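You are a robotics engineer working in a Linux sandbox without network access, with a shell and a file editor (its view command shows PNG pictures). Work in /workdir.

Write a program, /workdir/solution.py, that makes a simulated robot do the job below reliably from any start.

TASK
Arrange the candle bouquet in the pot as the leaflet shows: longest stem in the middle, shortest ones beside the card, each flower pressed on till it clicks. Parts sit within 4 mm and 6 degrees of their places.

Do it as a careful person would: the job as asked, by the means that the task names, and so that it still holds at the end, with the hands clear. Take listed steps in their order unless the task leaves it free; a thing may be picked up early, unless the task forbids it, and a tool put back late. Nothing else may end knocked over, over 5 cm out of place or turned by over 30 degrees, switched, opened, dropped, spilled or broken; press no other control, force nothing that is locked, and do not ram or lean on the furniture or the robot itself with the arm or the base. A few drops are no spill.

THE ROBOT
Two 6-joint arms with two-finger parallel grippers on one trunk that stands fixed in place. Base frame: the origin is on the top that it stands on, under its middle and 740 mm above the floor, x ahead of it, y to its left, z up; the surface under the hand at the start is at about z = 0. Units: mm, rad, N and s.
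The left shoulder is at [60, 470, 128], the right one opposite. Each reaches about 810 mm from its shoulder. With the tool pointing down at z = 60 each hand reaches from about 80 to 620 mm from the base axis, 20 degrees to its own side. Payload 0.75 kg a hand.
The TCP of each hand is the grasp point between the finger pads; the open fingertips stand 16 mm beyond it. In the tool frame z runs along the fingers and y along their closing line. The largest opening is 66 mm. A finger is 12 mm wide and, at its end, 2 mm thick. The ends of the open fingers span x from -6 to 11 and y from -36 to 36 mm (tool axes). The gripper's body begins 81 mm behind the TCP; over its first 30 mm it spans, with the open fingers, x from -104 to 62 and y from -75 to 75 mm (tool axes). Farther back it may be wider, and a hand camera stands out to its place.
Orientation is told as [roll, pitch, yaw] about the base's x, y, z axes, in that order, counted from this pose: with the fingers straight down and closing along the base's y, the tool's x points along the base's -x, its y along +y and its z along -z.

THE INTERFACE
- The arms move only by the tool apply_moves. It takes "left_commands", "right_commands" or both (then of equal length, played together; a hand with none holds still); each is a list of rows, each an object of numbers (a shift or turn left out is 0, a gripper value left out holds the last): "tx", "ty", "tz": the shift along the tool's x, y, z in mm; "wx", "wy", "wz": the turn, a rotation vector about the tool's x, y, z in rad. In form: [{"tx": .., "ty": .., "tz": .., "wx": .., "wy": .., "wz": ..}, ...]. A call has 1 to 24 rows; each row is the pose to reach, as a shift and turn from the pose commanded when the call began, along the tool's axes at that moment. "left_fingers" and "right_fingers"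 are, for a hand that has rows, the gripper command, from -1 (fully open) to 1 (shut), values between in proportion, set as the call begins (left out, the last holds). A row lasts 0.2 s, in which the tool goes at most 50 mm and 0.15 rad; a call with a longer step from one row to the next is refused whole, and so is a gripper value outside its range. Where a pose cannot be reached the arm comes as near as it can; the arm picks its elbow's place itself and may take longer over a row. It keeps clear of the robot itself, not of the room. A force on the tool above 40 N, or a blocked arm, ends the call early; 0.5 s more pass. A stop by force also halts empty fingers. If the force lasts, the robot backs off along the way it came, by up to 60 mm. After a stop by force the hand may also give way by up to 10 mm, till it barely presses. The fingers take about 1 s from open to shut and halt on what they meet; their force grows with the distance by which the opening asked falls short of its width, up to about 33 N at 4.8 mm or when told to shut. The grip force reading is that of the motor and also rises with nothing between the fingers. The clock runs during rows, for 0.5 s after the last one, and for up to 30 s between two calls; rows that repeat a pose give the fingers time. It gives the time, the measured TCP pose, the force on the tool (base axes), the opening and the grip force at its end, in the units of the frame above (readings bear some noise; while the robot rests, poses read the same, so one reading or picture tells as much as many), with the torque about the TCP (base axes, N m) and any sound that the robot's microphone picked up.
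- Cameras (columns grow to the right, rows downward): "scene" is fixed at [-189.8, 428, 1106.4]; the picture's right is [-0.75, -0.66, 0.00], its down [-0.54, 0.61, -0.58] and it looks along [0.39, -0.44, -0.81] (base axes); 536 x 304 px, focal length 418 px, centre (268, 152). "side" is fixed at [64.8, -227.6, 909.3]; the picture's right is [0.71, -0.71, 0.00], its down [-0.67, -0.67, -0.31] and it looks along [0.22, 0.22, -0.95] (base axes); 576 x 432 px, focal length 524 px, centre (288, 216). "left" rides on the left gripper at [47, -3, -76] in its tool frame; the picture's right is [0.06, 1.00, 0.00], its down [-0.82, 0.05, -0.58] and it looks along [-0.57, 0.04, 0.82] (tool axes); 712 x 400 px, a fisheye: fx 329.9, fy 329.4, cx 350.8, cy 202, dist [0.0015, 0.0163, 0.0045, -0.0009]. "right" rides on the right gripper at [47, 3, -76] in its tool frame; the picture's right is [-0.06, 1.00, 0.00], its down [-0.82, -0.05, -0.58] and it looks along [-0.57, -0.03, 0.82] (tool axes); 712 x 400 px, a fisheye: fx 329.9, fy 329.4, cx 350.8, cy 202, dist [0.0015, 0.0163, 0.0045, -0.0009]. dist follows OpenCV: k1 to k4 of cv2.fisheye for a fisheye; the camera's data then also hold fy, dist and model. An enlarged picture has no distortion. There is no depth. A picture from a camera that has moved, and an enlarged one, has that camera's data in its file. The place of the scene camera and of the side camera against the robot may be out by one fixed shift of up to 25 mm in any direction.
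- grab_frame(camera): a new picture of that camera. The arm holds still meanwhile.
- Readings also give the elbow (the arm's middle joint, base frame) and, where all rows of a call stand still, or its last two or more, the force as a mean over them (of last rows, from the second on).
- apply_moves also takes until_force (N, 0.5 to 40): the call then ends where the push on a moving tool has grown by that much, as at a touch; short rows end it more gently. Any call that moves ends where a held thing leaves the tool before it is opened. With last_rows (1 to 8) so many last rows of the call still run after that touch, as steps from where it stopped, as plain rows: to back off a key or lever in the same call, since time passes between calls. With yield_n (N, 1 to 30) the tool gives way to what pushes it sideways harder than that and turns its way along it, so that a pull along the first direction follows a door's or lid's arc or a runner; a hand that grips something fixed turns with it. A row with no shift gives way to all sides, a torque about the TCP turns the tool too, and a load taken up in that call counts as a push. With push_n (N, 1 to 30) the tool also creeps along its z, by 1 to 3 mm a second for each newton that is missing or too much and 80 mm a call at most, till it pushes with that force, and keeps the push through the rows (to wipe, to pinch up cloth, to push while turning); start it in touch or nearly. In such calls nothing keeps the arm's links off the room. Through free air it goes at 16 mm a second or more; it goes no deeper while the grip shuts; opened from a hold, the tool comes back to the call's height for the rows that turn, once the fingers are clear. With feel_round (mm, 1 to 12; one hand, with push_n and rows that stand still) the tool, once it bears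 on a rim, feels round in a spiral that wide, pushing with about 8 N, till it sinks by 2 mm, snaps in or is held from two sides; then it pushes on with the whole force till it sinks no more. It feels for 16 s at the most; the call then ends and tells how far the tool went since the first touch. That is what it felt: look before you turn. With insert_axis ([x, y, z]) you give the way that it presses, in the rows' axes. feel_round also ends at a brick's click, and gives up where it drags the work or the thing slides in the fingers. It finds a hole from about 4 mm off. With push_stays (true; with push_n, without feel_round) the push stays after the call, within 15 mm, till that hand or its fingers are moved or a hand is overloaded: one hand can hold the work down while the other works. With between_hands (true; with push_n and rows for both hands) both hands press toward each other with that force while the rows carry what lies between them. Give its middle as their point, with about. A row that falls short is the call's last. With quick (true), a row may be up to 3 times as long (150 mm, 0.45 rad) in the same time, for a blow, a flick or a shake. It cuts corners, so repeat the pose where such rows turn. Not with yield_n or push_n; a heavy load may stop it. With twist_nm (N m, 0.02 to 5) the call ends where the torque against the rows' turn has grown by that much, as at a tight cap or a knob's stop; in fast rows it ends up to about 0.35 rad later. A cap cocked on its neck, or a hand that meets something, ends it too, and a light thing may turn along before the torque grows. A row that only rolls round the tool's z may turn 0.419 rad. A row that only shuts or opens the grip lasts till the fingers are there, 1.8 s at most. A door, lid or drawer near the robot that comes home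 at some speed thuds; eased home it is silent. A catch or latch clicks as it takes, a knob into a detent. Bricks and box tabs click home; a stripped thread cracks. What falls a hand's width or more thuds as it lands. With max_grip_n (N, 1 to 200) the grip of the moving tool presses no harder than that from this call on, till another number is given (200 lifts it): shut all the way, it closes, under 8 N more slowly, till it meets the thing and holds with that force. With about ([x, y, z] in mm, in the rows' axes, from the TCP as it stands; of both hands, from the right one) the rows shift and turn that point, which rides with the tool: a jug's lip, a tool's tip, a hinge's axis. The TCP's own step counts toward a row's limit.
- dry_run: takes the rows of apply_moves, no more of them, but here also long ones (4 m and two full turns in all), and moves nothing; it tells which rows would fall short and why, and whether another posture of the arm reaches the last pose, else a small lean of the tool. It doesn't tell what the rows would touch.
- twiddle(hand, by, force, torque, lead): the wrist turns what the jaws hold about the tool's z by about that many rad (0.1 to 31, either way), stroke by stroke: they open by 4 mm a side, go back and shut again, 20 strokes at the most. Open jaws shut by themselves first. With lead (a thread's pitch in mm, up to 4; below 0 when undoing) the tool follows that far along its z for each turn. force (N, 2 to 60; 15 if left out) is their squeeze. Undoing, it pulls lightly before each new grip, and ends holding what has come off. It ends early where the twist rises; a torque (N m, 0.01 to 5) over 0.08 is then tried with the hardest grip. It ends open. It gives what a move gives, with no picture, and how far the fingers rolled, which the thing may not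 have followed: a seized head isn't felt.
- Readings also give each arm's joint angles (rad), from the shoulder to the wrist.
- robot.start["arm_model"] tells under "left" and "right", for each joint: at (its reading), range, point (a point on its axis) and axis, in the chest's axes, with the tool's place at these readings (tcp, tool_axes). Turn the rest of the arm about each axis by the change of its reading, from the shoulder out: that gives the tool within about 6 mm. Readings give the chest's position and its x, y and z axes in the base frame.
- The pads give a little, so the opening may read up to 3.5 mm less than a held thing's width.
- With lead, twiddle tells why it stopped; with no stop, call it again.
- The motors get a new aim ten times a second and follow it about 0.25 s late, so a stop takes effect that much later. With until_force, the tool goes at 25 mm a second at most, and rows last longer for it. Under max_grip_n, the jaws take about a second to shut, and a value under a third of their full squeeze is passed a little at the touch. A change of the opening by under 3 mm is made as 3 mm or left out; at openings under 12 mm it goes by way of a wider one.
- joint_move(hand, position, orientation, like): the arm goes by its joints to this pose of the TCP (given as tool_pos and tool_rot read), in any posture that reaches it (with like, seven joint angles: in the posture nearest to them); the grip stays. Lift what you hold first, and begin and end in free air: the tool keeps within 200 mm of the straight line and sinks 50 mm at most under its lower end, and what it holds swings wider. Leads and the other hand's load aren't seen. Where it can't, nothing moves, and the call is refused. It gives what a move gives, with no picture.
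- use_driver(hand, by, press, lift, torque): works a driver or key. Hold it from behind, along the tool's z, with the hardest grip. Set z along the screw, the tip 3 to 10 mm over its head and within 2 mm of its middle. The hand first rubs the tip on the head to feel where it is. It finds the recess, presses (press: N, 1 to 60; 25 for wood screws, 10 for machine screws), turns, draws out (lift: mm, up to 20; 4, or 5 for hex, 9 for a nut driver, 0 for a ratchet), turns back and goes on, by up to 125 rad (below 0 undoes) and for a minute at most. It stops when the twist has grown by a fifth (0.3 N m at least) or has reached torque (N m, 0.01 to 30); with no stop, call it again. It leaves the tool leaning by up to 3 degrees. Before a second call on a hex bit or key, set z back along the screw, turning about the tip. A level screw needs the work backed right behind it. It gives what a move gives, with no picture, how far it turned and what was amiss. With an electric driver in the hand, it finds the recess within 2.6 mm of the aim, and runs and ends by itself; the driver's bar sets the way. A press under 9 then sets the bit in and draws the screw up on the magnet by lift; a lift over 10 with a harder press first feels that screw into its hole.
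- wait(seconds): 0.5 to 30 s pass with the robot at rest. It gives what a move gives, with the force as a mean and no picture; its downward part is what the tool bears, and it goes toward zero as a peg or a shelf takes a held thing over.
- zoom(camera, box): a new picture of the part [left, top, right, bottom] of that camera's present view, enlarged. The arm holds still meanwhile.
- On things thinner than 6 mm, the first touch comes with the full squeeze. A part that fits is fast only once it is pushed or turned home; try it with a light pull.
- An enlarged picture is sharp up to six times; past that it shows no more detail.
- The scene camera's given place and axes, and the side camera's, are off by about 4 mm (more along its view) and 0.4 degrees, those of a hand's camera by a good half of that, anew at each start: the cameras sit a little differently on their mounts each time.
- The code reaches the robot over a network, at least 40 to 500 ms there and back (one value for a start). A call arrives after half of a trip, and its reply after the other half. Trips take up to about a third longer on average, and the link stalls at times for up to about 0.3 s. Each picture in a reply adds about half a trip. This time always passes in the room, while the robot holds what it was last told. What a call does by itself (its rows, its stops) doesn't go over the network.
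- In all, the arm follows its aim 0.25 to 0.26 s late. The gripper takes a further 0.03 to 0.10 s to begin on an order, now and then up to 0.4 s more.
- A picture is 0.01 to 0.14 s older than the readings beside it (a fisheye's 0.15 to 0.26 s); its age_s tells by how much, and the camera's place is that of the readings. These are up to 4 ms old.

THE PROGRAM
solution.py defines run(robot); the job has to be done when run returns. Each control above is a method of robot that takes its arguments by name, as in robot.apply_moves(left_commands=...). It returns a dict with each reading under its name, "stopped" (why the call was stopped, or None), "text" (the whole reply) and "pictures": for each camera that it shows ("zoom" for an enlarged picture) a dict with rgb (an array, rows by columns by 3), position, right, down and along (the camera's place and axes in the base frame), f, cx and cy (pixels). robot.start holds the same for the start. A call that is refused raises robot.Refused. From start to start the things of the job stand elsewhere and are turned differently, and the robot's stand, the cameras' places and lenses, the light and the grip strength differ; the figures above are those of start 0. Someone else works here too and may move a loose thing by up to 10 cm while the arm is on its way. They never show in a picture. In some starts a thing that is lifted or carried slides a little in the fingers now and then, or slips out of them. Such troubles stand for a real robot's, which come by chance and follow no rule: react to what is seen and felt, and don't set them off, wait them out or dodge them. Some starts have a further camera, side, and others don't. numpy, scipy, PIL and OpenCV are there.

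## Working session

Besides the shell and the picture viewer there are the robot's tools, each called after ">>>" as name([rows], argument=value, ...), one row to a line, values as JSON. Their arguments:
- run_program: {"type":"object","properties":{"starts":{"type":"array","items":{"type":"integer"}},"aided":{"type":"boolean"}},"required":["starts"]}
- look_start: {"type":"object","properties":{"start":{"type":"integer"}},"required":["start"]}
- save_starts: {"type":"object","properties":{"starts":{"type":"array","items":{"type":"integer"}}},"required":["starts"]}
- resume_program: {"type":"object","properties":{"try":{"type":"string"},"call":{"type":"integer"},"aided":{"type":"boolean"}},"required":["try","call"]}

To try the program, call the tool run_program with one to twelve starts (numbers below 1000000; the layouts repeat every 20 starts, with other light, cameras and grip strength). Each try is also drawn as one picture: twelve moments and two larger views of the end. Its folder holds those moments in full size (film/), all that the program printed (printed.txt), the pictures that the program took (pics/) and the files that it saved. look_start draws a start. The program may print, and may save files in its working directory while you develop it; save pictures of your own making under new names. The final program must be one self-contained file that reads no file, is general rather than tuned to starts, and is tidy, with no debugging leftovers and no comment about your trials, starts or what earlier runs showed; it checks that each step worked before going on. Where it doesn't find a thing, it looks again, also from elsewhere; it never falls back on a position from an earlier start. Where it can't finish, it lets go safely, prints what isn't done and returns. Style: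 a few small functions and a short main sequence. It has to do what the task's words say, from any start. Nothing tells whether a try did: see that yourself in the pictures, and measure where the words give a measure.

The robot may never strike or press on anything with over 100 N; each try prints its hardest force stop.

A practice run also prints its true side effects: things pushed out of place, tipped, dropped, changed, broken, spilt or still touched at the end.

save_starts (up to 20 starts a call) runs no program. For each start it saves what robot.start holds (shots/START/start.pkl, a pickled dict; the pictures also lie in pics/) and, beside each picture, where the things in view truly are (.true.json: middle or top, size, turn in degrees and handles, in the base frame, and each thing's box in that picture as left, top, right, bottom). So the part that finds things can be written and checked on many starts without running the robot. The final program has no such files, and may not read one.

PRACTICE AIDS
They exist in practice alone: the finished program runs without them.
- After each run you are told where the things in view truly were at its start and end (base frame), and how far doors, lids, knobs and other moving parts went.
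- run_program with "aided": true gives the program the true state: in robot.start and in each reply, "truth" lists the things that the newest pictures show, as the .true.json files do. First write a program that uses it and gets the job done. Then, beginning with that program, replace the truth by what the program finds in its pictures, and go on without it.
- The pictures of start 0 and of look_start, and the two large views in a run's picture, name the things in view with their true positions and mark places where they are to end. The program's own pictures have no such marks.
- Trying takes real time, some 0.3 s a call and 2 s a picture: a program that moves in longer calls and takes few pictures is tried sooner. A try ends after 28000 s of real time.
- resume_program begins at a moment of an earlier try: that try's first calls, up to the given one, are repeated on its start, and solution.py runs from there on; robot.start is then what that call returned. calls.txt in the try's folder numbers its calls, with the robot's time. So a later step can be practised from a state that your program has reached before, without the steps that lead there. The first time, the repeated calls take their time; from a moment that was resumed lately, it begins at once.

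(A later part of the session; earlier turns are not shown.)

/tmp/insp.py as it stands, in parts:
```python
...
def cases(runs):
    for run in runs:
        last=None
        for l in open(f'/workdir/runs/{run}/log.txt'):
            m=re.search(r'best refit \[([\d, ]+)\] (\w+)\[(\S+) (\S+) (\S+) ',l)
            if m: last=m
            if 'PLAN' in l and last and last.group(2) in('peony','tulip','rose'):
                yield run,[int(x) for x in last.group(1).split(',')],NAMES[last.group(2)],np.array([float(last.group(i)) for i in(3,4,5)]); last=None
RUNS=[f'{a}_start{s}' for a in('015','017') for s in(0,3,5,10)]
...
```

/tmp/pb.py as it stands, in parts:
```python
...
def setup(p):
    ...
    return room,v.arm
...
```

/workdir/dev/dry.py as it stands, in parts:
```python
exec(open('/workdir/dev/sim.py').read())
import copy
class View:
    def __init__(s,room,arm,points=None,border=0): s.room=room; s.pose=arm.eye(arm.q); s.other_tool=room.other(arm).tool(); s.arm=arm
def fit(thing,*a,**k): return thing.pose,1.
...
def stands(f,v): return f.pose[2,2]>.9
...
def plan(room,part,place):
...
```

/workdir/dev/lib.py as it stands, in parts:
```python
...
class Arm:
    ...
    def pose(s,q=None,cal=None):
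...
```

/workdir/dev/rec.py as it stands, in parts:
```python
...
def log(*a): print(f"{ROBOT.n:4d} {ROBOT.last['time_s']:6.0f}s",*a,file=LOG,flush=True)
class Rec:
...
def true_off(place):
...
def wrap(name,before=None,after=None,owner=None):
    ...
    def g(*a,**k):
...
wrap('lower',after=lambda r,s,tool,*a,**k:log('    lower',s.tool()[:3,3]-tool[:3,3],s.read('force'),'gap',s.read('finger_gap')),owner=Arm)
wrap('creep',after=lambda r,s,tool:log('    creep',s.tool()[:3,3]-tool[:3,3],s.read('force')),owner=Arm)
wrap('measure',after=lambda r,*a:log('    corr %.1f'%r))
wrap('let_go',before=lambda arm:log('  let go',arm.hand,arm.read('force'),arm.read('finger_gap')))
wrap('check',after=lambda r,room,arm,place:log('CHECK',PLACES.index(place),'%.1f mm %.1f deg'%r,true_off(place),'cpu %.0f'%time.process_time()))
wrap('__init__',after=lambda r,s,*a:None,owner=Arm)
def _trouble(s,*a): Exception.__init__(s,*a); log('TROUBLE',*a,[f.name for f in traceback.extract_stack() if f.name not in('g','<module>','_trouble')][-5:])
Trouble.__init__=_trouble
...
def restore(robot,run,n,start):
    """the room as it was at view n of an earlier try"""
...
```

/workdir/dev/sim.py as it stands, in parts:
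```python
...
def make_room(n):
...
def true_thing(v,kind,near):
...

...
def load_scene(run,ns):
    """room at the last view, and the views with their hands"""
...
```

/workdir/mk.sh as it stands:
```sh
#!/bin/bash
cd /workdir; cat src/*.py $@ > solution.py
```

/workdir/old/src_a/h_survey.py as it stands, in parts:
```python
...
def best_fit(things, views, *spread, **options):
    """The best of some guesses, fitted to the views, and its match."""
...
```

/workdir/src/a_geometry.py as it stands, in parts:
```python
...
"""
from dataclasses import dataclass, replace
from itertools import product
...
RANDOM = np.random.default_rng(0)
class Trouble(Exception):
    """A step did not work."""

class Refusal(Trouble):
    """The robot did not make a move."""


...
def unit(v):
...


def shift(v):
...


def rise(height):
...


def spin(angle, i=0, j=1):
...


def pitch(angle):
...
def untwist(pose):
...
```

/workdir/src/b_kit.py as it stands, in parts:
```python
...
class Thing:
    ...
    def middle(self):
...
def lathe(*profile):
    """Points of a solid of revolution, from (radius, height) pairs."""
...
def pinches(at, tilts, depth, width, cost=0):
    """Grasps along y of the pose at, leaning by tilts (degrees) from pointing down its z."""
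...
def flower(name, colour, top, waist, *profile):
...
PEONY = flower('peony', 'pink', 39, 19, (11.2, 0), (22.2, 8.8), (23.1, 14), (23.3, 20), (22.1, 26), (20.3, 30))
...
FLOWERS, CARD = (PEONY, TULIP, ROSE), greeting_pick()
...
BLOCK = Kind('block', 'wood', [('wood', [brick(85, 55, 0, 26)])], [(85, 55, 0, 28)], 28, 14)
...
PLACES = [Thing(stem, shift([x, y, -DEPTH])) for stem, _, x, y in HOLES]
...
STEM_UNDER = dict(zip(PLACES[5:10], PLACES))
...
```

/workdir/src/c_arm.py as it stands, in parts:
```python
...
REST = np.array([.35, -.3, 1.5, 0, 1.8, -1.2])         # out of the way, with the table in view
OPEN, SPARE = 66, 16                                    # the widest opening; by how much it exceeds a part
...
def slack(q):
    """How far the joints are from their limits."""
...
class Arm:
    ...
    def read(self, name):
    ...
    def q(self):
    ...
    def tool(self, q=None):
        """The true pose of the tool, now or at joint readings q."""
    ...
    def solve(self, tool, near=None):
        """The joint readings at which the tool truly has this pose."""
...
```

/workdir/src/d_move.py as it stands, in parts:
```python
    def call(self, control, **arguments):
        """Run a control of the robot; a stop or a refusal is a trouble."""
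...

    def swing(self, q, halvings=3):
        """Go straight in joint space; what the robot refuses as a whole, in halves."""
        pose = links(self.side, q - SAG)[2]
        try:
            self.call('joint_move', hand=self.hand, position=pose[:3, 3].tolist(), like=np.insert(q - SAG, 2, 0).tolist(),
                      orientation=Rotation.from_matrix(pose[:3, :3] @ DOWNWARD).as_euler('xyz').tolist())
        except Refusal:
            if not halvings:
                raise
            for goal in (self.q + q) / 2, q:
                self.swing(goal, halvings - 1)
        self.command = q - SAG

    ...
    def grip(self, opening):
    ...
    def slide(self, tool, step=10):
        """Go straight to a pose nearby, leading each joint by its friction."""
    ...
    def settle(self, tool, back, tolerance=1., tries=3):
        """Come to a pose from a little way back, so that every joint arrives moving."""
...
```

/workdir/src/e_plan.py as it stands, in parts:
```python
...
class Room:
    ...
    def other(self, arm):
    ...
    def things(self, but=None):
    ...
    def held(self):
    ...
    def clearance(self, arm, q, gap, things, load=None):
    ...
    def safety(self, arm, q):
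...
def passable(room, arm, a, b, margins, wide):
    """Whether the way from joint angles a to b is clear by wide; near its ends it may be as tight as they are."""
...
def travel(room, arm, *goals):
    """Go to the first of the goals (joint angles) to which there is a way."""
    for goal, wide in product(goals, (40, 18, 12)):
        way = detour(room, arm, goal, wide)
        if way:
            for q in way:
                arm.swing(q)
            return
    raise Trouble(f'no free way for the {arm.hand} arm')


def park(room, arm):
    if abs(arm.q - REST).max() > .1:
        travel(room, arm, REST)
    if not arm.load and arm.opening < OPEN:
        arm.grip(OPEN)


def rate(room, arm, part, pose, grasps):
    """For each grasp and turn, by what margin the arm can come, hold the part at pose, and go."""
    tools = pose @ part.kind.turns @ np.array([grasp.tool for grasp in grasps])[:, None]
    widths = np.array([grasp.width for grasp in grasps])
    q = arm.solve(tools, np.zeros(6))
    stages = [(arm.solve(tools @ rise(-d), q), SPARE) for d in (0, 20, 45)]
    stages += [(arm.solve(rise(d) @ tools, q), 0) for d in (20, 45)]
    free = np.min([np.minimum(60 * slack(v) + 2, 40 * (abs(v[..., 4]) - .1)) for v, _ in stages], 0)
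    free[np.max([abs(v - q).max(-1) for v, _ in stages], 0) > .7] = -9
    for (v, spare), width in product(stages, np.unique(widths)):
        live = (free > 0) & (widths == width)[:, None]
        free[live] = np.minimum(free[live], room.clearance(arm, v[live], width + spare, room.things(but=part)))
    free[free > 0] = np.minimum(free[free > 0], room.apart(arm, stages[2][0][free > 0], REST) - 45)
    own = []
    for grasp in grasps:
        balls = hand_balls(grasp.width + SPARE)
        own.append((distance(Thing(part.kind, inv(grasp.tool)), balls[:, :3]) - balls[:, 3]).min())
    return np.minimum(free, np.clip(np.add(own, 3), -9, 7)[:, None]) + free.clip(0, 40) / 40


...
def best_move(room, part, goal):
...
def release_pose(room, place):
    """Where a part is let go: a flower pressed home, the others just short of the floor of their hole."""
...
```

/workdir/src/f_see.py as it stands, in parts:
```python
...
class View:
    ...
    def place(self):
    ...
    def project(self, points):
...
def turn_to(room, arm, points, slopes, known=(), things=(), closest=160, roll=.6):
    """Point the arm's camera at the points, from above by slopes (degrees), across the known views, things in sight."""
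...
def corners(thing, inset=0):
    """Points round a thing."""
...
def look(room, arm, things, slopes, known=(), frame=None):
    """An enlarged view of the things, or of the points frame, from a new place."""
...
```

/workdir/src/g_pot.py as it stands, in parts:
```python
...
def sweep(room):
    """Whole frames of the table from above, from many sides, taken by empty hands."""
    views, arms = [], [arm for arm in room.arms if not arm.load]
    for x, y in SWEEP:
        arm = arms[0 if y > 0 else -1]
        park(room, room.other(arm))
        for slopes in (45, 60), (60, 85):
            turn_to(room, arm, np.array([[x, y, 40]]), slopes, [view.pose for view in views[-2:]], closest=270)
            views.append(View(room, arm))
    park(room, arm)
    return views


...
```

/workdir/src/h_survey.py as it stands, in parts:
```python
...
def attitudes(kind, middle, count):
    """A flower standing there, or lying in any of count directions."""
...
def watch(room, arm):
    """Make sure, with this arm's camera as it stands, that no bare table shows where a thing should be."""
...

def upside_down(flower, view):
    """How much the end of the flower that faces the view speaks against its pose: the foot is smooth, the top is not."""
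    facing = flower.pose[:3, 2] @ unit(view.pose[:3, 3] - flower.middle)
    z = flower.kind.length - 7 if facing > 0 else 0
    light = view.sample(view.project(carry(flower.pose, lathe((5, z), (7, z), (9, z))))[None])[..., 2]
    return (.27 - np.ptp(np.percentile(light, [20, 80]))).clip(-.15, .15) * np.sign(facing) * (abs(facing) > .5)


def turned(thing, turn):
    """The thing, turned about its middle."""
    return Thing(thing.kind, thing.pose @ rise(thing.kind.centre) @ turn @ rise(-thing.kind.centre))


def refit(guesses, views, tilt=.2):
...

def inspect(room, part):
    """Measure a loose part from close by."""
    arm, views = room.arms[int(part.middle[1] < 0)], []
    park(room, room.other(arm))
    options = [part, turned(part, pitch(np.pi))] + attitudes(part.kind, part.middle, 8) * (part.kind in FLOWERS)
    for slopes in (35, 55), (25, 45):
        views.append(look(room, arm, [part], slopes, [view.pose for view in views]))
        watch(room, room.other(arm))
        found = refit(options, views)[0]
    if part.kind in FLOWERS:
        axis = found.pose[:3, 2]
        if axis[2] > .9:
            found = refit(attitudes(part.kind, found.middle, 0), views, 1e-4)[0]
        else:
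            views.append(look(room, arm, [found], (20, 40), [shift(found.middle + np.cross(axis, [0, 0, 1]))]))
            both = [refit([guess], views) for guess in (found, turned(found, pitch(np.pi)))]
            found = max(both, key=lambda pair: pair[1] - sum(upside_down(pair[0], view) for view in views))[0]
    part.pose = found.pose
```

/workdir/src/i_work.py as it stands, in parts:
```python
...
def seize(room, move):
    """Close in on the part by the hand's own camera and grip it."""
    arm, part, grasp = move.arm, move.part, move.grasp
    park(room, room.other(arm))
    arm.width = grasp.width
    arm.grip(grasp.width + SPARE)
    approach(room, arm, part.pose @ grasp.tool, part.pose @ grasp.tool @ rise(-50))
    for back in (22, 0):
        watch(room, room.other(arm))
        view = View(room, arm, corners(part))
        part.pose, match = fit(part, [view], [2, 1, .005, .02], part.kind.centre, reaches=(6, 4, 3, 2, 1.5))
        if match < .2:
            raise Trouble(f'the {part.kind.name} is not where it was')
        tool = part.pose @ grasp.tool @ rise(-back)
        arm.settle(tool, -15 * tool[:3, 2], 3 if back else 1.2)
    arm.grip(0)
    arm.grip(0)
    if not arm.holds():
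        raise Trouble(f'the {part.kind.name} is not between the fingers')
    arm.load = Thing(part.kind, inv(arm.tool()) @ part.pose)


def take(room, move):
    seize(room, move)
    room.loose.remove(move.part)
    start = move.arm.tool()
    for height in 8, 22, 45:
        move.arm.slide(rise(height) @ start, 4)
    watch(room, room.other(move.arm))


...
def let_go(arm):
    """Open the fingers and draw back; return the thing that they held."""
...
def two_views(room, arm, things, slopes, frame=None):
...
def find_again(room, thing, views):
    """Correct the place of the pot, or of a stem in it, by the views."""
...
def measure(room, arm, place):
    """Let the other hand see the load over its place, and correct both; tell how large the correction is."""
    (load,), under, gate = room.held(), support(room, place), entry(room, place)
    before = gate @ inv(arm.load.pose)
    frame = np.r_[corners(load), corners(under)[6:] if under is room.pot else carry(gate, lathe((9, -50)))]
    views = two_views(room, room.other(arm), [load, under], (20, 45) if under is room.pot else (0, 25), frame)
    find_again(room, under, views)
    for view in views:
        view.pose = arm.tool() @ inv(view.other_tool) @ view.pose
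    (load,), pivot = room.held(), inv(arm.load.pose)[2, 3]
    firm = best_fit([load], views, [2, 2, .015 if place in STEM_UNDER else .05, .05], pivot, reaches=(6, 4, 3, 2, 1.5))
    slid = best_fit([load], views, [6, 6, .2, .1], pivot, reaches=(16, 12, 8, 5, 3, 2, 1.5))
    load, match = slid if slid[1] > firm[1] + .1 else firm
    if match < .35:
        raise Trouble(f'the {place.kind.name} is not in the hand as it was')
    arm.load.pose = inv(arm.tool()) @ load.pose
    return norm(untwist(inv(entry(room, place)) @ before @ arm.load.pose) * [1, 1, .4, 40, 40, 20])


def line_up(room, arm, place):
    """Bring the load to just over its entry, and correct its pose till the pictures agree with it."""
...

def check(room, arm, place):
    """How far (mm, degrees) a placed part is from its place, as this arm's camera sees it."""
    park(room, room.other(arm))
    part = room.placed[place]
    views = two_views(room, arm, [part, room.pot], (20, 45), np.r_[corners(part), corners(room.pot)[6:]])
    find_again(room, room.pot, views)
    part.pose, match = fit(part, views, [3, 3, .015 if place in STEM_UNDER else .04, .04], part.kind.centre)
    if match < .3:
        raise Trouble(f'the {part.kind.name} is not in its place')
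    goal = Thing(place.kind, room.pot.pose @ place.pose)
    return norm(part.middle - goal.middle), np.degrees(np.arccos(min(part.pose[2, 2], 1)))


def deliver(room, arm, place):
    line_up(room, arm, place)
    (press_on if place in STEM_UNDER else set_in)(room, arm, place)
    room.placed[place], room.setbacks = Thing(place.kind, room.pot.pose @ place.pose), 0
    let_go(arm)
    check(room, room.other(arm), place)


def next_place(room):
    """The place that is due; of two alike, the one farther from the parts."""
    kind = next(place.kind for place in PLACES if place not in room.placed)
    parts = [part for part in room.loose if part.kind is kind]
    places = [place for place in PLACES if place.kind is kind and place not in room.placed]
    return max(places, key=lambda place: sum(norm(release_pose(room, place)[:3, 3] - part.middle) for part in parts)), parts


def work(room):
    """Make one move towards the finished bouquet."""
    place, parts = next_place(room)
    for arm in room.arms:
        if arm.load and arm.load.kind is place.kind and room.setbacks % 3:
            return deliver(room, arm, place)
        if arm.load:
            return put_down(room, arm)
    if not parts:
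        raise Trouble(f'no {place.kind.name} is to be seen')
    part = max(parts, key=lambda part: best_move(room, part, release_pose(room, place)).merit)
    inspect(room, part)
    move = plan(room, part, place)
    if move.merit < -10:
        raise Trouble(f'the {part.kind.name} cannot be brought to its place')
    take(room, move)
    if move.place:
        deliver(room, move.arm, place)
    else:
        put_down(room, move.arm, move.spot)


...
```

```bash
cd /workdir && cat > /tmp/bench.py <<'E'
exec(open('/tmp/pb.py').read().split("if __name__")[0])
def make(N=40,pw=2,budget=200,pen=8,wristmix=True,jit=.0):
  def detour(room, arm, goal, wide):
    ends = np.array([arm.q, goal])
    tools, (up, back, inward, fold, turn) = arm.tool(ends), RANDOM.random((5, N, 2, 1)) ** pw
    home = unit(([60, -470 * arm.side, 0] - tools[:, :3, 3]) * [1, 1, 0])
    near = arm.solve(shift(up * [0, 0, 280] - 100 * back * tools[:, :3, 2] + 220 * inward * home) @ tools, ends)
    w=np.concatenate([fold]*3+[fold*turn if wristmix else fold]*3,-1)
    nodes = np.r_[ends, (near + w * (REST - near)).reshape(-1, 6),[REST]]
    nodes[2:]+=jit*RANDOM.normal(size=nodes[2:].shape)*[0,0,0,1,1,1]
    margin = room.safety(arm, nodes)
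    keep = np.r_[0, 1, 2 + np.flatnonzero((margin[2:] > wide) & (slack(nodes[2:]) > 0))]
    nodes, margin, free = nodes[keep], margin[keep], set()
    room_=np.clip(margin,wide,150); room_[:2]=150
    cost = norm((nodes[:, None] - nodes) * [1, 1, 1, .3, .4, .2], axis=-1)*(1+pen*(10/room_[:,None]+10/room_)) + .4
    for it in range(budget):
        following, legs = dijkstra(cost, indices=1, return_predecessors=True)[1], [(0, 0)]
        if following[0] < 0: break
        while legs[-1][1] != 1: legs.append((legs[-1][1], following[legs[-1][1]]))
        for i, j in legs[1:]:
            if (i, j) not in free and not passable(room, arm, nodes[i], nodes[j], margin[[i, j]], wide):
                cost[i, j] = cost[j, i] = np.inf
                break
            free.add((i, j))
        else: return [nodes[j] for _, j in legs[1:]]
  return detour
if not glob.glob('/tmp/hard.pkl'):
    H=[]
    for n in range(20):
        for p in pickle.load(open(f'/tmp/prob{n}.pkl','rb'))[::2]:
            room,arm=setup(p); t=time.process_time(); w=make(40,2,40,0,False)(room,arm,p[2],30)
            if not w: H.append(p)
    pickle.dump(H,open('/tmp/hard.pkl','wb')); print(len(H))
H=pickle.load(open('/tmp/hard.pkl','rb')); H=H[::max(1,len(H)//50)]
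for name in sys.argv[1:]:
    f=eval(name); t=time.process_time(); ok=[]; ln=[]
    for p in H:
        room,arm=setup(p); w=f(room,arm,p[2],30); ok.append(bool(w))
        if w: ln.append(len(w))
    print(name,'%d/%d'%(sum(ok),len(ok)),'cpu %.2f'%((time.process_time()-t)/len(H)),'legs %.1f'%np.mean(ln),flush=True)
E
export OMP_NUM_THREADS=1 OPENBLAS_NUM_THREADS=1; timeout 560 python3 /tmp/bench.py detour "make()" "make(pen=0)" "make(pw=1)" "make(N=15,pw=1)" "make(N=15,pw=1.5,pen=20)"
```

```text
177
detour 42/59 cpu 0.75 legs 2.6
make() 47/59 cpu 0.31 legs 2.6
make(pen=0) 44/59 cpu 0.37 legs 2.7
make(pw=1) 47/59 cpu 0.33 legs 2.7
make(N=15,pw=1) 38/59 cpu 0.14 legs 2.9
make(N=15,pw=1.5,pen=20) 40/59 cpu 0.14 legs 3.0
```

```bash
cd /workdir && cat > /tmp/bench2.py <<'E'
exec(open('/tmp/bench.py').read().split("H=pickle.load")[0])
H=pickle.load(open('/tmp/hard.pkl','rb')); f=make(pw=1.5); R=[]
for p in H:
    room,arm=setup(p)
    if not f(room,arm,p[2],18): R.append(p)
print(len(R),len(H))
for p in R:
    room,arm=setup(p); r=[int(sum(bool(g(room,arm,p[2],18)) for _ in range(3))) for g in (f,make(pw=1.5,jit=.4),make(pw=3))]
    print(p[3],arm.hand,r,arm.q,'%.0f'%room.safety(arm,arm.q[None])[0],p[2],why(room,arm,p[2])[0],'REST %.0f'%room.safety(arm,REST[None])[0])
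E
export OMP_NUM_THREADS=1 OPENBLAS_NUM_THREADS=1; timeout 560 python3 /tmp/bench2.py
```

```text
18 177
approach right [0, 0, 0] [ 0.35 -0.3   1.5  -0.    1.8  -1.2 ] 139 [ 0.79  0.8   0.99  0.98  0.96 -1.4 ] ('long ', (4, 12)) REST 139
approach right [0, 0, 0] [ 0.35 -0.3   1.5  -0.    1.8  -1.2 ] 139 [ 0.79  0.8   0.99  0.98  0.96 -1.4 ] ('long ', (4, 12)) REST 139
approach right [0, 0, 0] [ 0.35 -0.3   1.5  -0.    1.8  -1.2 ] 139 [ 0.79  0.8   0.99  0.98  0.96 -1.4 ] ('long ', (4, 12)) REST 139
turn_to right [1, 3, 1] [ 1.41  0.4   1.11  2.7  -1.54 -1.38] 50 [ 1.45  0.6   1.23  2.44 -1.48 -1.48] ('rose', (21, 39)) REST 139
approach right [0, 2, 1] [ 0.35 -0.3   1.5  -0.    1.8  -1.2 ] 139 [ 1.1   0.54  1.38  0.47  0.5  -0.64] ('mediu', (18, 26)) REST 139
approach left [1, 2, 3] [ 0.35 -0.3   1.5  -0.    1.8  -1.2 ] 139 [ 1.31  0.78  1.01 -0.21  0.83  0.05] ('short', (10, 73)) REST 139
approach right [0, 1, 0] [ 0.35 -0.3   1.5  -0.    1.8  -1.2 ] 139 [ 0.81  0.84  1.    0.98  0.82 -1.35] ('long ', (17, 12)) REST 139
approach right [0, 2, 0] [ 0.35 -0.3   1.5  -0.    1.8  -1.2 ] 139 [ 0.81  0.84  1.    0.98  0.82 -1.35] ('long ', (17, 12)) REST 139
approach right [0, 2, 0] [ 0.35 -0.3   1.5  -0.    1.8  -1.2 ] 139 [ 0.81  0.84  1.    0.98  0.82 -1.35] ('long ', (17, 12)) REST 139
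approach right [0, 1, 0] [ 0.35 -0.3   1.5  -0.    1.8  -1.2 ] 139 [ 0.81  0.84  1.    0.98  0.82 -1.35] ('long ', (17, 12)) REST 139
approach left [0, 3, 0] [ 1.24  0.93  0.62 -0.16  1.66 -1.14] 26 [ 0.54  0.5   1.46  1.29  1.8  -2.02] ('peony', (4, 74)) REST 139
turn_to right [0, 2, 0] [ 1.48  0.57  1.08  2.31 -1.21 -1.17] 21 [ 0.69  0.33  1.78  1.49  1.07 -1.22] ('mediu', (45, 24)) REST 139
approach left [0, 2, 0] [ 0.35 -0.3   1.5  -0.    1.8  -1.2 ] 139 [ 1.15  0.66  1.15 -0.09  0.94 -0.24] ('mediu', (18, 11)) REST 139
approach right [1, 3, 1] [ 0.9  -0.    2.13 -0.    1.01  1.6 ] 41 [ 1.02  0.56  0.79 -0.    1.79  0.06] ('peony', (4, 74)) REST 139
approach right [0, 3, 2] [ 0.35 -0.3   1.5  -0.    1.8  -1.2 ] 139 [ 1.29  0.66  0.83 -0.53  1.71  1.65] ('peony', (14, 50)) REST 139
approach right [0, 0, 0] [ 0.35 -0.3   1.5  -0.    1.8  -1.2 ] 139 [ 1.05  0.54  1.43  0.62  0.51 -0.85] ('mediu', (22, 32)) REST 139
turn_to left [0, 2, 0] [ 0.45  0.39  1.59  1.28  1.41 -1.14] 62 [ 1.49  0.65  1.09  2.02 -1.43 -1.05] ('long ', (19, 21)) REST 139
approach right [0, 2, 2] [ 0.79 -0.2   2.46  0.61  0.52 -1.09] 48 [ 1.32  0.72  0.73 -0.53  1.78  1.69] ('peony', (14, 50)) REST 139
```

```bash
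cd /workdir && python3 - <<'E'
def sub(f,a,b,n=1):
    s=open(f).read(); assert a in s,(f,a); open(f,'w').write(s.replace(a,b) if n==0 else s.replace(a,b,n))
def between(f,a,b,new):
    s=open(f).read(); i=s.index(a); j=s.index(b,i) if b else len(s); open(f,'w').write(s[:i]+new+s[j:])
f='src/e_plan.py'
between(f,"def detour(","def park(",'''def scatter(arm, ends):
    """Joint angles round the ends of a way: raised, drawn back, folded towards the rest pose, with the wrist turned."""
    tools, (up, back, inward, fold, unwind, stir) = arm.tool(ends), RANDOM.random((6, 45, 2, 1)) ** 1.5
    home = unit(([60, -470 * arm.side, 0] - tools[:, :3, 3]) * [1, 1, 0])
    q = arm.solve(shift(up * [0, 0, 280] - 100 * back * tools[:, :3, 2] + 220 * inward * home) @ tools, ends)
    wrist = np.arange(6) > 2
    q += fold * np.where(wrist, unwind, 1) * (REST - q) + wrist * stir * RANDOM.normal(0, .7, q.shape)
    return np.r_[[REST], q[slack(q) > 0]]


def detour(room, arm, goal, wide):
    """A short way to goal that is clear by wide; or None."""
    ends = np.array([arm.q, goal])
    nodes = scatter(arm, ends)
    nodes = np.r_[ends, nodes[room.safety(arm, nodes) > wide]]
    margin, free = room.safety(arm, nodes), set()
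    tight = np.r_[0, 0, 80 / np.minimum(margin[2:], 150)]
    cost = norm((nodes[:, None] - nodes) * [1, 1, 1, .3, .4, .2], axis=-1) * (2 + tight + tight[:, None]) + .8
    for _ in range(200):
        following, legs = dijkstra(cost, indices=1, return_predecessors=True)[1], [(0, 0)]
        if following[0] < 0:
            break
        while legs[-1][1] != 1:
            legs.append((legs[-1][1], following[legs[-1][1]]))
        for i, j in legs[1:]:
            if (i, j) not in free and not passable(room, arm, nodes[i], nodes[j], margin[[i, j]], wide):
                cost[i, j] = cost[j, i] = np.inf
                break
            free.add((i, j))
        else:
            return [nodes[j] for _, j in legs[1:]]


def travel(room, arm, *goals):
    """Go to one of the goals (joint angles), by as wide a way as can be found."""
    for wide, goal in product((40, 40, 28, 28, 18, 18, 18, 12, 12, 12), goals):
        way = detour(room, arm, goal, wide)
        if way:
            for q in way:
                arm.swing(q)
            return
    raise Trouble(f'no free way for the {arm.hand} arm')


''')
sub(f,"""    own = []
""","""    roomy = free.copy()
    for height in 40, 90:
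        v = arm.solve(rise(height) @ tools[free > 0] @ rise(-45), q[free > 0])
        roomy[free > 0] = np.minimum(roomy[free > 0], room.clearance(arm, v, widths.min() + SPARE, room.things(but=part)))
    own = []
""")
sub(f,"+ free.clip(0, 40) / 40","+ roomy.clip(0, 30) / 10")
sub('src/d_move.py',"halvings=3","halvings=4")
sub('src/g_pot.py',"""            turn_to(room, arm, np.array([[x, y, 40]]), slopes, [view.pose for view in views[-2:]], closest=270)
            views.append(View(room, arm))
""","""            with suppress(NoWay):
                turn_to(room, arm, np.array([[x, y, 40]]), slopes, [view.pose for view in views[-2:]], closest=270)
                views.append(View(room, arm))
""")
sub(f,"raise Trouble(f'no free way","raise NoWay(f'no free way")
sub('src/a_geometry.py','''class Refusal(''','''class NoWay(Trouble):
    """An arm cannot get to where it should."""


class Refusal(''')
sub('src/a_geometry.py',"from dataclasses","from contextlib import suppress\nfrom dataclasses")
f='src/h_survey.py'
sub(f,"def upside_down(",'''def stands(flower, views):
    """Whether the flower opens upwards: there the folds of its petals cast fine shadows, while its side is smooth."""
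    points, folds = flower.middle + lathe((2, 14), (5, 13), (7, 12)), []
    for view in views:
        scale = view.camera['f'] / norm(view.pose[:3, 3] - flower.middle)
        fine, coarse = (cv2.GaussianBlur(view.tone[..., 2], (0, 0), size * scale) for size in (.3, 1))
        spots = view.project(points).astype(np.float32)[None]
        folds.append(cv2.remap(abs(fine - coarse), spots[..., 0], spots[..., 1], cv2.INTER_LINEAR).clip(0, .1))
    return np.mean(folds) > .025


def upside_down(''')
between(f,"def inspect(",None,'''def inspect(room, part):
    """Measure a loose part from close by."""
    arm, views, is_flower = room.arms[int(part.middle[1] < 0)], [], part.kind in FLOWERS
    park(room, room.other(arm))
    for slopes in (50, 70) if is_flower else (35, 55), (30, 50):
        views.append(look(room, arm, [part], slopes, [view.pose for view in views]))
        watch(room, room.other(arm))
        found = refit(attitudes(part.kind, part.middle, 8) if is_flower else [part, turned(part, pitch(np.pi))], views)[0]
    if is_flower and stands(found, views):
        found = refit(attitudes(part.kind, found.middle, 0), views, 1e-4)[0]
    elif is_flower:
        found = refit(attitudes(part.kind, found.middle, 12)[1:], views, .05)[0]
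        views.append(look(room, arm, [found], (20, 40), [shift(found.middle + np.cross(found.pose[:3, 2], [0, 0, 1]))]))
        both = [refit([guess], views, .05) for guess in (found, turned(found, pitch(np.pi)))]
        found = max(both, key=lambda pair: pair[1] - sum(upside_down(pair[0], view) for view in views))[0]
    part.pose = found.pose


''')
f='src/i_work.py'
sub(f,"""    firm = best_fit([load], views, [2, 2, .015 if place in STEM_UNDER else .05, .05], pivot, reaches=(6, 4, 3, 2, 1.5))
    slid = best_fit([load], views, [6, 6, .2, .1], pivot, reaches=(16, 12, 8, 5, 3, 2, 1.5))
    load, match = slid if slid[1] > firm[1] + .1 else firm
""","""    fits = [best_fit([load], views, spread, pivot, reaches=(reach, 8, 5, 3, 2, 1.5))
            for spread, reach in (([3, 3, .003 if place in STEM_UNDER else .05, .05], 5), ([6, 6, .2, .1], 16))]
    slid = fits[1][1] > fits[0][1] + .1 and (place not in STEM_UNDER or fits[1][0].pose[:3, 2] @ load.pose[:3, 2] < .992)
    load, match = fits[int(slid)]
""")
E
cat > /tmp/e.py <<'E'
exec(open('/tmp/insp.py').read().split("if __name__")[0])
for run,ns,kind,c in cases(RUNS):
    room,V=load_scene(run,ns); t=true_thing(V[-1],kind,c); a=t.pose[:3,2]
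    part=min([x for x in room.loose if x.kind is kind],key=lambda x:norm(x.middle-c)); views=V[:2]
    found=refit(attitudes(kind,part.middle,8),views)[0]; s=stands(found,views); out=''
    if not s and len(V)==3:
        found=refit(attitudes(kind,found.middle,12)[1:],views,.05)[0]; both=[refit([g],V,.05) for g in(found,turned(found,pitch(np.pi)))]
        sc=[(p[1],-sum(upside_down(p[0],v) for v in V)) for p in both]; f=both[int(np.argmax(np.sum(sc,1)))][0]
        out='%s yaw err %.1f tilt %.1f'%(np.round(sc,2).tolist(),np.degrees(np.arcsin(np.cross(a,f.pose[:3,2])[2])),np.degrees(np.arccos(f.pose[2,2])))
    if out or s!=(a[2]>.5): print(run,ns[0],s,a[2]>.5,out)
for n in (4,11,15,18,13):
    r=make_room(n); print(n,r.pot.pose[:2,3],np.degrees(untwist(r.pot.pose)[5]).round(),'card place',(r.pot.pose@PLACES[10].pose)[:2,3],'far',r.far)
E
python3 /tmp/e.py
```

```text
015_start3 691 False False [[0.78, 0.15], [0.52, 0.07]] yaw err 0.3 tilt 89.2
015_start5 821 False False [[0.87, 0.15], [0.53, -0.15]] yaw err -0.7 tilt 90.2
015_start5 868 False False [[0.74, 0.15], [0.54, -0.15]] yaw err -89.4 tilt 89.5
017_start0 738 False False [[0.86, 0.15], [0.51, -0.15]] yaw err -2.3 tilt 88.6
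017_start3 691 False False [[0.94, -0.0], [0.58, -0.0]] yaw err 0.8 tilt 90.5
017_start3 843 False False [[0.85, 0.15], [0.59, -0.04]] yaw err -1.3 tilt 89.8
017_start5 574 False False [[0.82, -0.0], [0.55, -0.0]] yaw err 0.3 tilt 90.1
017_start10 646 False False [[0.94, -0.0], [0.45, -0.0]] yaw err -1.6 tilt 89.0
4 [393.  26.] -2.0 card place [391.4 -20. ] far 465.0
11 [307.  71.] 75.0 card place [351.4  59.1] far 445.3
15 [448.  10.] 97.0 card place [493.7  15.6] far 520.0
18 [389.  21.] -2.0 card place [387.4 -25. ] far 507.0
13 [293. -82.] -85.0 card place [247.2 -86. ] far 439.2798746094316
```

```bash
cd /workdir && python3 - <<'E'
def between(f,a,b,new):
    s=open(f).read(); i=s.index(a); j=s.index(b,i) if b else len(s); open(f,'w').write(s[:i]+new+s[j:])
f='src/h_survey.py'
between(f,"def upside_down(","def turned(","")
between(f,"    elif is_flower:","    part.pose = found.pose","""    elif is_flower:
        views.append(look(room, arm, [found], (30, 60), [view.pose for view in views]))
        found = refit(attitudes(part.kind, found.middle, 16)[1:], views, .05)[0]
""")
E
cat > /tmp/f.py <<'E'
exec(open('/workdir/dev/sim.py').read())
G=[];D=[]
for x in (0,8,16,22):
  for z in (44,50,56,62):
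    for tilt in range(0,111,10):
      for s in (1,):
        for g in pinches(shift([-x,0,z]),(tilt,),7,4): G.append(g); D.append((x,z,tilt,'face'))
for z in (46,52,58,62):
  for tilt in range(0,91,5):
    for depth in (6,10,14):
      for g in pinches(rise(z)@spin(np.pi/2),(tilt,),depth,42): G.append(g); D.append((depth,z,tilt,'edge'))
g=pinches(shift([0,0,50]),(90,),7,4)[0]; print(g.tool[:3,2:].T)
SPARE=9
for n in (11,15,4,18,0):
    room=make_room(n); card=[t for t in room.loose if t.kind is CARD][0]; room.loose=[t for t in room.loose if t.kind in(BLOCK,CARD)]
    room.placed={p:Thing(p.kind,room.pot.pose@p.pose) for p in PLACES[:10]}
    for arm in room.arms:
        put=rate(room,arm,card,release_pose(room,PLACES[10]),G).max(1); pick=rate(room,arm,card,card.pose,G).max(1)
        for k in('face','edge'):
            I=[i for i in np.argsort(-put) if D[i][3]==k][:3]; print(n,arm.hand,k,*['%s put %.1f pick %.1f;'%(D[i][:3],put[i],pick[i]) for i in I])
E
python3 /tmp/f.py
```

```text
[[ 1.   0.   0. ]
 [-7.   0.  53.7]]
11 left face (22, 44, 100) put -1.7 pick -68.6; (8, 44, 20) put -4.2 pick 8.1; (22, 56, 20) put -4.2 pick 9.1;
11 left edge (14, 58, 15) put -4.2 pick 9.8; (6, 46, 20) put -4.2 pick 8.3; (6, 46, 20) put -4.2 pick 8.3;
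11 right face (8, 44, 10) put -1.0 pick -4.2; (22, 44, 100) put -1.7 pick -58.3; (0, 44, 10) put -3.1 pick -4.2;
11 right edge (14, 58, 85) put -0.0 pick -13.8; (10, 46, 85) put -0.0 pick -14.2; (10, 52, 85) put -0.2 pick -14.3;
15 left face (22, 56, 0) put -4.2 pick 9.4; (22, 50, 0) put -4.2 pick 8.8; (16, 62, 20) put -4.2 pick 6.0;
15 left edge (10, 58, 5) put -4.2 pick 9.9; (10, 58, 5) put -4.2 pick 9.9; (6, 58, 5) put -4.2 pick 9.5;
15 right face (16, 62, 30) put -4.2 pick 8.9; (22, 44, 30) put -4.2 pick 8.1; (16, 56, 30) put -4.2 pick 8.8;
15 right edge (6, 58, 15) put -4.2 pick 9.5; (6, 58, 10) put -4.2 pick 9.5; (10, 58, 20) put -4.2 pick 9.7;
4 left face (16, 56, 10) put -0.0 pick 9.4; (22, 44, 100) put -1.7 pick -3.2; (16, 50, 10) put -4.2 pick 8.8;
4 left edge (14, 46, 15) put -4.2 pick 9.0; (14, 52, 10) put -4.2 pick 9.7; (6, 52, 15) put -4.2 pick 8.9;
4 right face (22, 44, 100) put -1.7 pick -23.3; (0, 62, 0) put -2.1 pick -4.2; (0, 62, 0) put -2.1 pick -4.2;
4 right edge (14, 58, 90) put 7.9 pick -16.1; (14, 62, 90) put 7.9 pick -15.7; (14, 52, 90) put 7.9 pick -16.7;
18 left face (16, 50, 10) put -0.0 pick 8.8; (22, 44, 100) put -1.7 pick -55.0; (16, 50, 10) put -4.2 pick -13.1;
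18 left edge (10, 52, 10) put -1.8 pick -1.7; (6, 46, 20) put -4.2 pick -1.6; (14, 52, 10) put -4.2 pick -3.3;
18 right face (8, 56, 0) put -0.7 pick -4.2; (22, 44, 100) put -1.7 pick -59.0; (8, 62, 0) put -4.2 pick -4.2;
18 right edge (14, 58, 90) put 7.9 pick -16.2; (14, 62, 90) put 7.9 pick -15.8; (14, 52, 90) put 7.9 pick -16.8;
0 left face (0, 50, 0) put -1.2 pick 8.8; (0, 50, 0) put -1.2 pick 8.8; (16, 44, 10) put -4.2 pick 8.2;
0 left edge (14, 52, 70) put 7.8 pick 9.4; (14, 62, 70) put 7.8 pick 9.6; (14, 58, 70) put 7.8 pick 9.6;
0 right face (22, 44, 100) put -1.7 pick -41.5; (16, 44, 10) put -1.9 pick -4.2; (16, 50, 10) put -4.2 pick -4.2;
0 right edge (14, 52, 75) put 7.8 pick -11.7; (14, 58, 75) put 7.8 pick -11.2; (14, 62, 75) put 7.8 pick -10.9;
```

```bash
cd /workdir && python3 - <<'E'
def sub(f,a,b,n=1):
    s=open(f).read(); assert a in s,(f,a); open(f,'w').write(s.replace(a,b) if n==0 else s.replace(a,b,n))
def between(f,a,b,new):
    s=open(f).read(); i=s.index(a); j=s.index(b,i) if b else len(s); open(f,'w').write(s[:i]+new+s[j:])
f='src/i_work.py'
sub(f,"""        raise Trouble(f'the {part.kind.name} is not between the fingers')
    arm.load = Thing(part.kind, inv(arm.tool()) @ part.pose)


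def take(room, move):
    seize(room, move)
    room.loose.remove(move.part)
    start = move.arm.tool()
    for height in 8, 22, 45:
        move.arm.slide(rise(height) @ start, 4)
    watch(room, room.other(move.arm))
""","""        raise Trouble(f'the {part.kind.name} is not between the fingers')


def take(room, move):
    seize(room, move)
    room.loose.remove(move.part)
    arm, start = move.arm, move.arm.tool()
    arm.load = Thing(move.part.kind, inv(start) @ move.part.pose)
    for height in 8, 22, 45:
        arm.slide(rise(height) @ start, 4)
    watch(room, room.other(arm))
""")
between(f,"def check(","def work(",'''def check(room, arm, place):
    """By what shift a placed part is off its place, as this arm's camera sees it."""
    part = room.placed[place]
    views = two_views(room, arm, [part, room.pot], (20, 40), np.r_[corners(part), corners(room.pot)[6:]])
    find_again(room, room.pot, views)
    part.pose, match = fit(part, views, [3, 3, .015 if place in STEM_UNDER else .04, .04], part.kind.centre)
    if match < .3 or part.pose[2, 2] < np.cos(np.radians(6)):
        raise Trouble(f'the {part.kind.name} is not in its place')
    return part.middle - Thing(place.kind, room.pot.pose @ place.pose).middle


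def deliver(room, arm, place):
    line_up(room, arm, place)
    (press_on if place in STEM_UNDER else set_in)(room, arm, place)
    room.placed[place], room.setbacks = Thing(place.kind, room.pot.pose @ place.pose), 0
    let_go(arm)
    park(room, arm)
    check(room, room.other(arm), place)


def straighten(room, place):
    """Take hold of a flower whose stem leans in its hole, and stand it upright."""
    move = best_move(room, room.placed[place], room.pot.pose @ place.pose)
    arm = move.arm
    seize(room, move)
    for _ in range(4):
        off = check(room, room.other(arm), place) * [1, 1, 0]
        if norm(off) < 1:
            break
        arm.settle(shift(-off) @ arm.tool(), [0, 0, 6], .6)
    arm.grip(arm.width + 2)
    let_go(arm)
    park(room, arm)


def card_fits_last(room):
    """Whether a hand can still reach the slot when all flowers are on."""
    full = copy(room)
    full.placed = {place: Thing(place.kind, room.pot.pose @ place.pose) for place in PLACES[:-1]}
    full.loose = [thing for thing in room.loose if thing.kind not in FLOWERS]
    return all(plan(full, card, PLACES[-1]).merit > -4 for card in room.loose if card.kind is CARD)


def next_place(room):
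    """The place that is due, and the parts for it; of two places alike, the one farther from the parts."""
    kind = next(place.kind for place in PLACES if place not in room.placed)
    if kind is PEONY and (any(thing.kind is CARD for thing in room.held()) or not card_fits_last(room)):
        kind = CARD
    parts = [part for part in room.loose if part.kind is kind]
    places = [place for place in PLACES if place.kind is kind and place not in room.placed]
    return max(places, key=lambda place: sum(norm(release_pose(room, place)[:3, 3] - part.middle) for part in parts)), parts


''')
sub('src/a_geometry.py',"from dataclasses","from copy import copy\nfrom dataclasses")
sub('dev/rec.py',"'%.1f mm %.1f deg'%r,true_off(place),'cpu %.0f'%time.process_time()","'%.1f'%norm(r),r,true_off(place)")
sub('dev/dry.py',"import copy\n","")
sub('dev/rec.py',"wrap('creep'","wrap('straighten',before=lambda room,place:log('# STRAIGHTEN',PLACES.index(place)))\nwrap('creep'")
sub('dev/rec.py',"def _trouble(s,*a): Exception.__init__(s,*a); log(","def _trouble(s,*a): Exception.__init__(s,*a); isinstance(s,Refusal) and 'no way there' in a[0] or log(")
E
cat > dev/t4.py <<'E'
def run(robot):
    room=restore(robot,'017_start10',980,10); L,R=room.arms; place=PLACES[5]
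    try:
      for k in range(5):
        off=check(room,L,place); park(room,L)
        if norm(off[:2])<3:
            log('# lean it'); move=best_move(room,room.placed[place],room.pot.pose@place.pose); seize(room,move); a=RANDOM.uniform(0,7)
            move.arm.settle(shift([4*np.cos(a),4*np.sin(a),0])@move.arm.tool(),[0,0,6],1); let_go(move.arm); park(room,move.arm); check(room,L,place); park(room,L)
        straighten(room,place); park(room,L); park(room,R)
      check(room,L,place); L.call('wait',seconds=30); L.call('wait',seconds=30); check(room,L,place)
    except Exception: log(traceback.format_exc())
E
./mk.sh dev/rec.py dev/t4.py; tail -3 runs/017_start10/calls.txt
```

```text
980 1610.6 s zoom
981 1612.3 s joint_move
982 1616.5 s joint_move
```

>>> resume_program(try="017_start10", call=982, aided=true)

```text
start 10: the program ran to its end; ended at 2515 s after 469 calls; force stops 0; side effects: none; picture: runs/018_start10/film.png
truly, at the start (base frame, mm): terracotta pot middle [320.0, 39.0, 38.0], turned -88.0 degrees; long flower stem middle [390.0, 239.0, 86.0], turned -81.0 degrees; medium flower stem middle [399.0, 181.0, 67.0], turned -81.0 degrees; medium flower stem middle [331.0, 227.0, 67.0], turned -81.0 degrees; short flower stem middle [340.0, 171.0, 48.0], turned -81.0 degrees; short flower stem middle [271.0, 217.0, 48.0], turned -81.0 degrees; greeting pick middle [280.0, 162.0, 38.0], turned -81.0 degrees; pink peony candle middle [427.0, -95.0, 20.0], turned -60.0 degrees; purple tulip candle middle [302.0, -107.0, 23.0], turned -89.0 degrees; purple tulip candle middle [240.0, -149.0, 17.0], turned -68.0 degrees; yellow rose candle middle [227.0, -80.0, 19.0], turned -5.0 degrees; yellow rose candle middle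 [159.0, -118.0, 19.0], turned -48.0 degrees; stem block middle [335.0, 199.0, 14.0], turned -81.0 degrees; brass-footed wick middle [230.0, 375.0, 45.0], turned -90.0 degrees; leaflet middle [586.0, 32.0, 133.0], turned -90.0 degrees; yellow wax layer middle [320.0, 390.0, 8.0], turned -90.0 degrees
truly, at the end (base frame, mm): terracotta pot middle [319.0, 38.0, 38.0], turned -88.0 degrees; long flower stem middle [324.0, 39.0, 125.0], turned -32.0 degrees; medium flower stem middle [353.0, 6.0, 106.0], turned -92.0 degrees; medium flower stem middle [350.0, 74.0, 106.0], turned 8.0 degrees; short flower stem middle [298.0, 76.0, 87.0], turned 45.0 degrees; short flower stem middle [301.0, 0.0, 87.0], turned -99.0 degrees; greeting pick middle [273.0, 37.0, 77.0], turned -89.0 degrees; pink peony candle middle [324.0, 39.0, 215.0], turned -10.0 degrees; purple tulip candle middle [350.0, 74.0, 180.0], turned 156.0 degrees; purple tulip candle middle [353.0, 6.0, 180.0], turned -49.0 degrees; yellow rose candle middle [298.0, 76.0, 139.0], turned -30.0 degrees; yellow rose candle middle [301.0, 0.0, 139.0], turned -27.0 degrees; stem block middle [332.0, 203.0, 14.0], turned -79.0 degrees; brass-footed wick middle [230.0, 375.0, 45.0], turned -90.0 degrees; leaflet middle [586.0, 32.0, 133.0], turned -90.0 degrees; yellow wax layer middle [320.0, 390.0, 8.0], turned -90.0 degrees
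```

```bash
cd /workdir; grep -E "CHECK|#|settle|TROUBLE|Trace|Error" runs/018_start10/log.txt | sed -E "s/^ +//; s/ +[0-9]+s / /; s/ +/ /g; s/\] \[.*//" | cut -c1-70
```

```text
7 CHECK 5 6.0 [ 0.2 -5.9 -1. ] true 5.2 t2
9 # STRAIGHTEN 5
16 settle [-0.3 -0.6 -1.3
22 settle [ 0.6 -0.2 0.6
32 CHECK 5 6.8 [-0.7 -6.7 -1.2] true 6.4 t2
35 settle [-1.3 -0.8 0.1
45 CHECK 5 1.9 [-0.7 -1.3 -1.2] true 1.8 t0
48 settle [-0.5 -0.5 0.1
57 CHECK 5 1.3 [-0.1 -0.5 -1.2] true 1.5 t0
70 CHECK 5 2.4 [ 2. -0.7 -1. ] true 2.2 t1
71 # lean it
78 settle [-0.1 -0.4 -2.2
84 settle [ 0.5 -0.2 -0.8
89 settle [-2.1 1.2 0.2
100 CHECK 5 4.5 [ 3.3 2.9 -1.1] true 4.9 t2
101 # STRAIGHTEN 5
108 settle [1.3 1.4 0.8
115 settle [0.2 0.5 0.2
125 CHECK 5 5.6 [ 4.5 3.1 -1.5] true 5.1 t2
128 settle [2.5 0.6 0.3
136 CHECK 5 2.9 [ 2.6 0.6 -1.4] true 2.5 t1
139 settle [ 1.5 0.2 -0.2
148 CHECK 5 2.0 [ 1. -1.2 -1.3] true 2.7 t1
151 settle [ 1.1 -0.8 0.1
161 CHECK 5 2.3 [ 0.5 -1.9 -1.2] true 2.7 t1
162 settle [-0.2 0.1 0.3
175 CHECK 5 1.5 [ 0.9 -0.2 -1.2] true 1.4 t0
176 # lean it
183 settle [ 2. -2. -1.1
190 settle [-0.2 -1. -1.2
195 settle [-3.3 1.1 0.1
206 CHECK 5 4.6 [ 1.4 4.3 -1. ] true 5.3 t2
208 # STRAIGHTEN 5
215 settle [ 1.7 -0.2 -1.2
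222 settle [ 0.8 -0.5 0.5
231 CHECK 5 6.0 [ 2.6 5.2 -1.4] true 6.8 t2
234 settle [ 0.6 -0. 0.3
242 CHECK 5 1.3 [ 1.3 0.2 -0.3] true 1.6 t1
245 settle [ 0.9 -0.6 -0.7
254 CHECK 5 2.1 [ 0.6 -2. -0. ] true 2.6 t1
257 settle [ 1.2 0.1 -2.3
266 CHECK 5 1.8 [ 0.5 -1.5 0.9] true 1.9 t1
268 settle [ 0.1 -0.5 -0. 
281 CHECK 5 1.8 [-1.4 -0.6 -1. ] true 1.1 t1
282 # lean it
289 settle [-2.6 -0. 2.3
296 settle [-0.1 -0.2 0.6
299 settle [-0.2 -0.4 0.1
310 CHECK 5 3.2 [ 1.1 2.9 -0.9] true 4.4 t1
311 # STRAIGHTEN 5
318 settle [-2.5 0. -0.4
325 settle [-1. 0. -0.1
334 CHECK 5 2.4 [-0.3 2. -1.3] true 3.2 t1
336 settle [-0. 0.5 0.1
344 CHECK 5 1.4 [ 0.2 0.2 -1.4] true 2.0 t0
357 CHECK 5 1.4 [ 1.1 0. -0.9] true 1.4 t0
358 # lean it
365 settle [-0.2 0. -0.3
372 settle [ 0.4 -0.8 -0.2
376 settle [ 0.5 0.4 -0.1
387 CHECK 5 5.0 [ 1.1 4.8 -0.8] true 6.2 t2
389 # STRAIGHTEN 5
396 settle [0.4 0.2 1.5
401 settle [ 0.1 -0.4 0.6
410 CHECK 5 5.8 [ 2.6 5. -1.4] true 6.8 t2
413 settle [ 1. -0.3 0.1
421 CHECK 5 2.1 [ 2.1 -0.2 0.1] true 1.1 t1
424 settle [ 0.9 -0.9 -1. 
433 CHECK 5 1.6 [ 0. -1.1 1.1] true 4.1 t1
436 settle [ 0.5 -1.1 0.7
445 CHECK 5 6.2 [-0.6 -1.9 5.9] true 6.9 t1
446 settle [-0.3 -0.3 -0. 
459 CHECK 5 1.2 [ 0.3 -0.2 -1.1] true 1.4 t0
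469 CHECK 5 1.3 [ 0.6 -0.2 -1.1] true 1.4 t0
```

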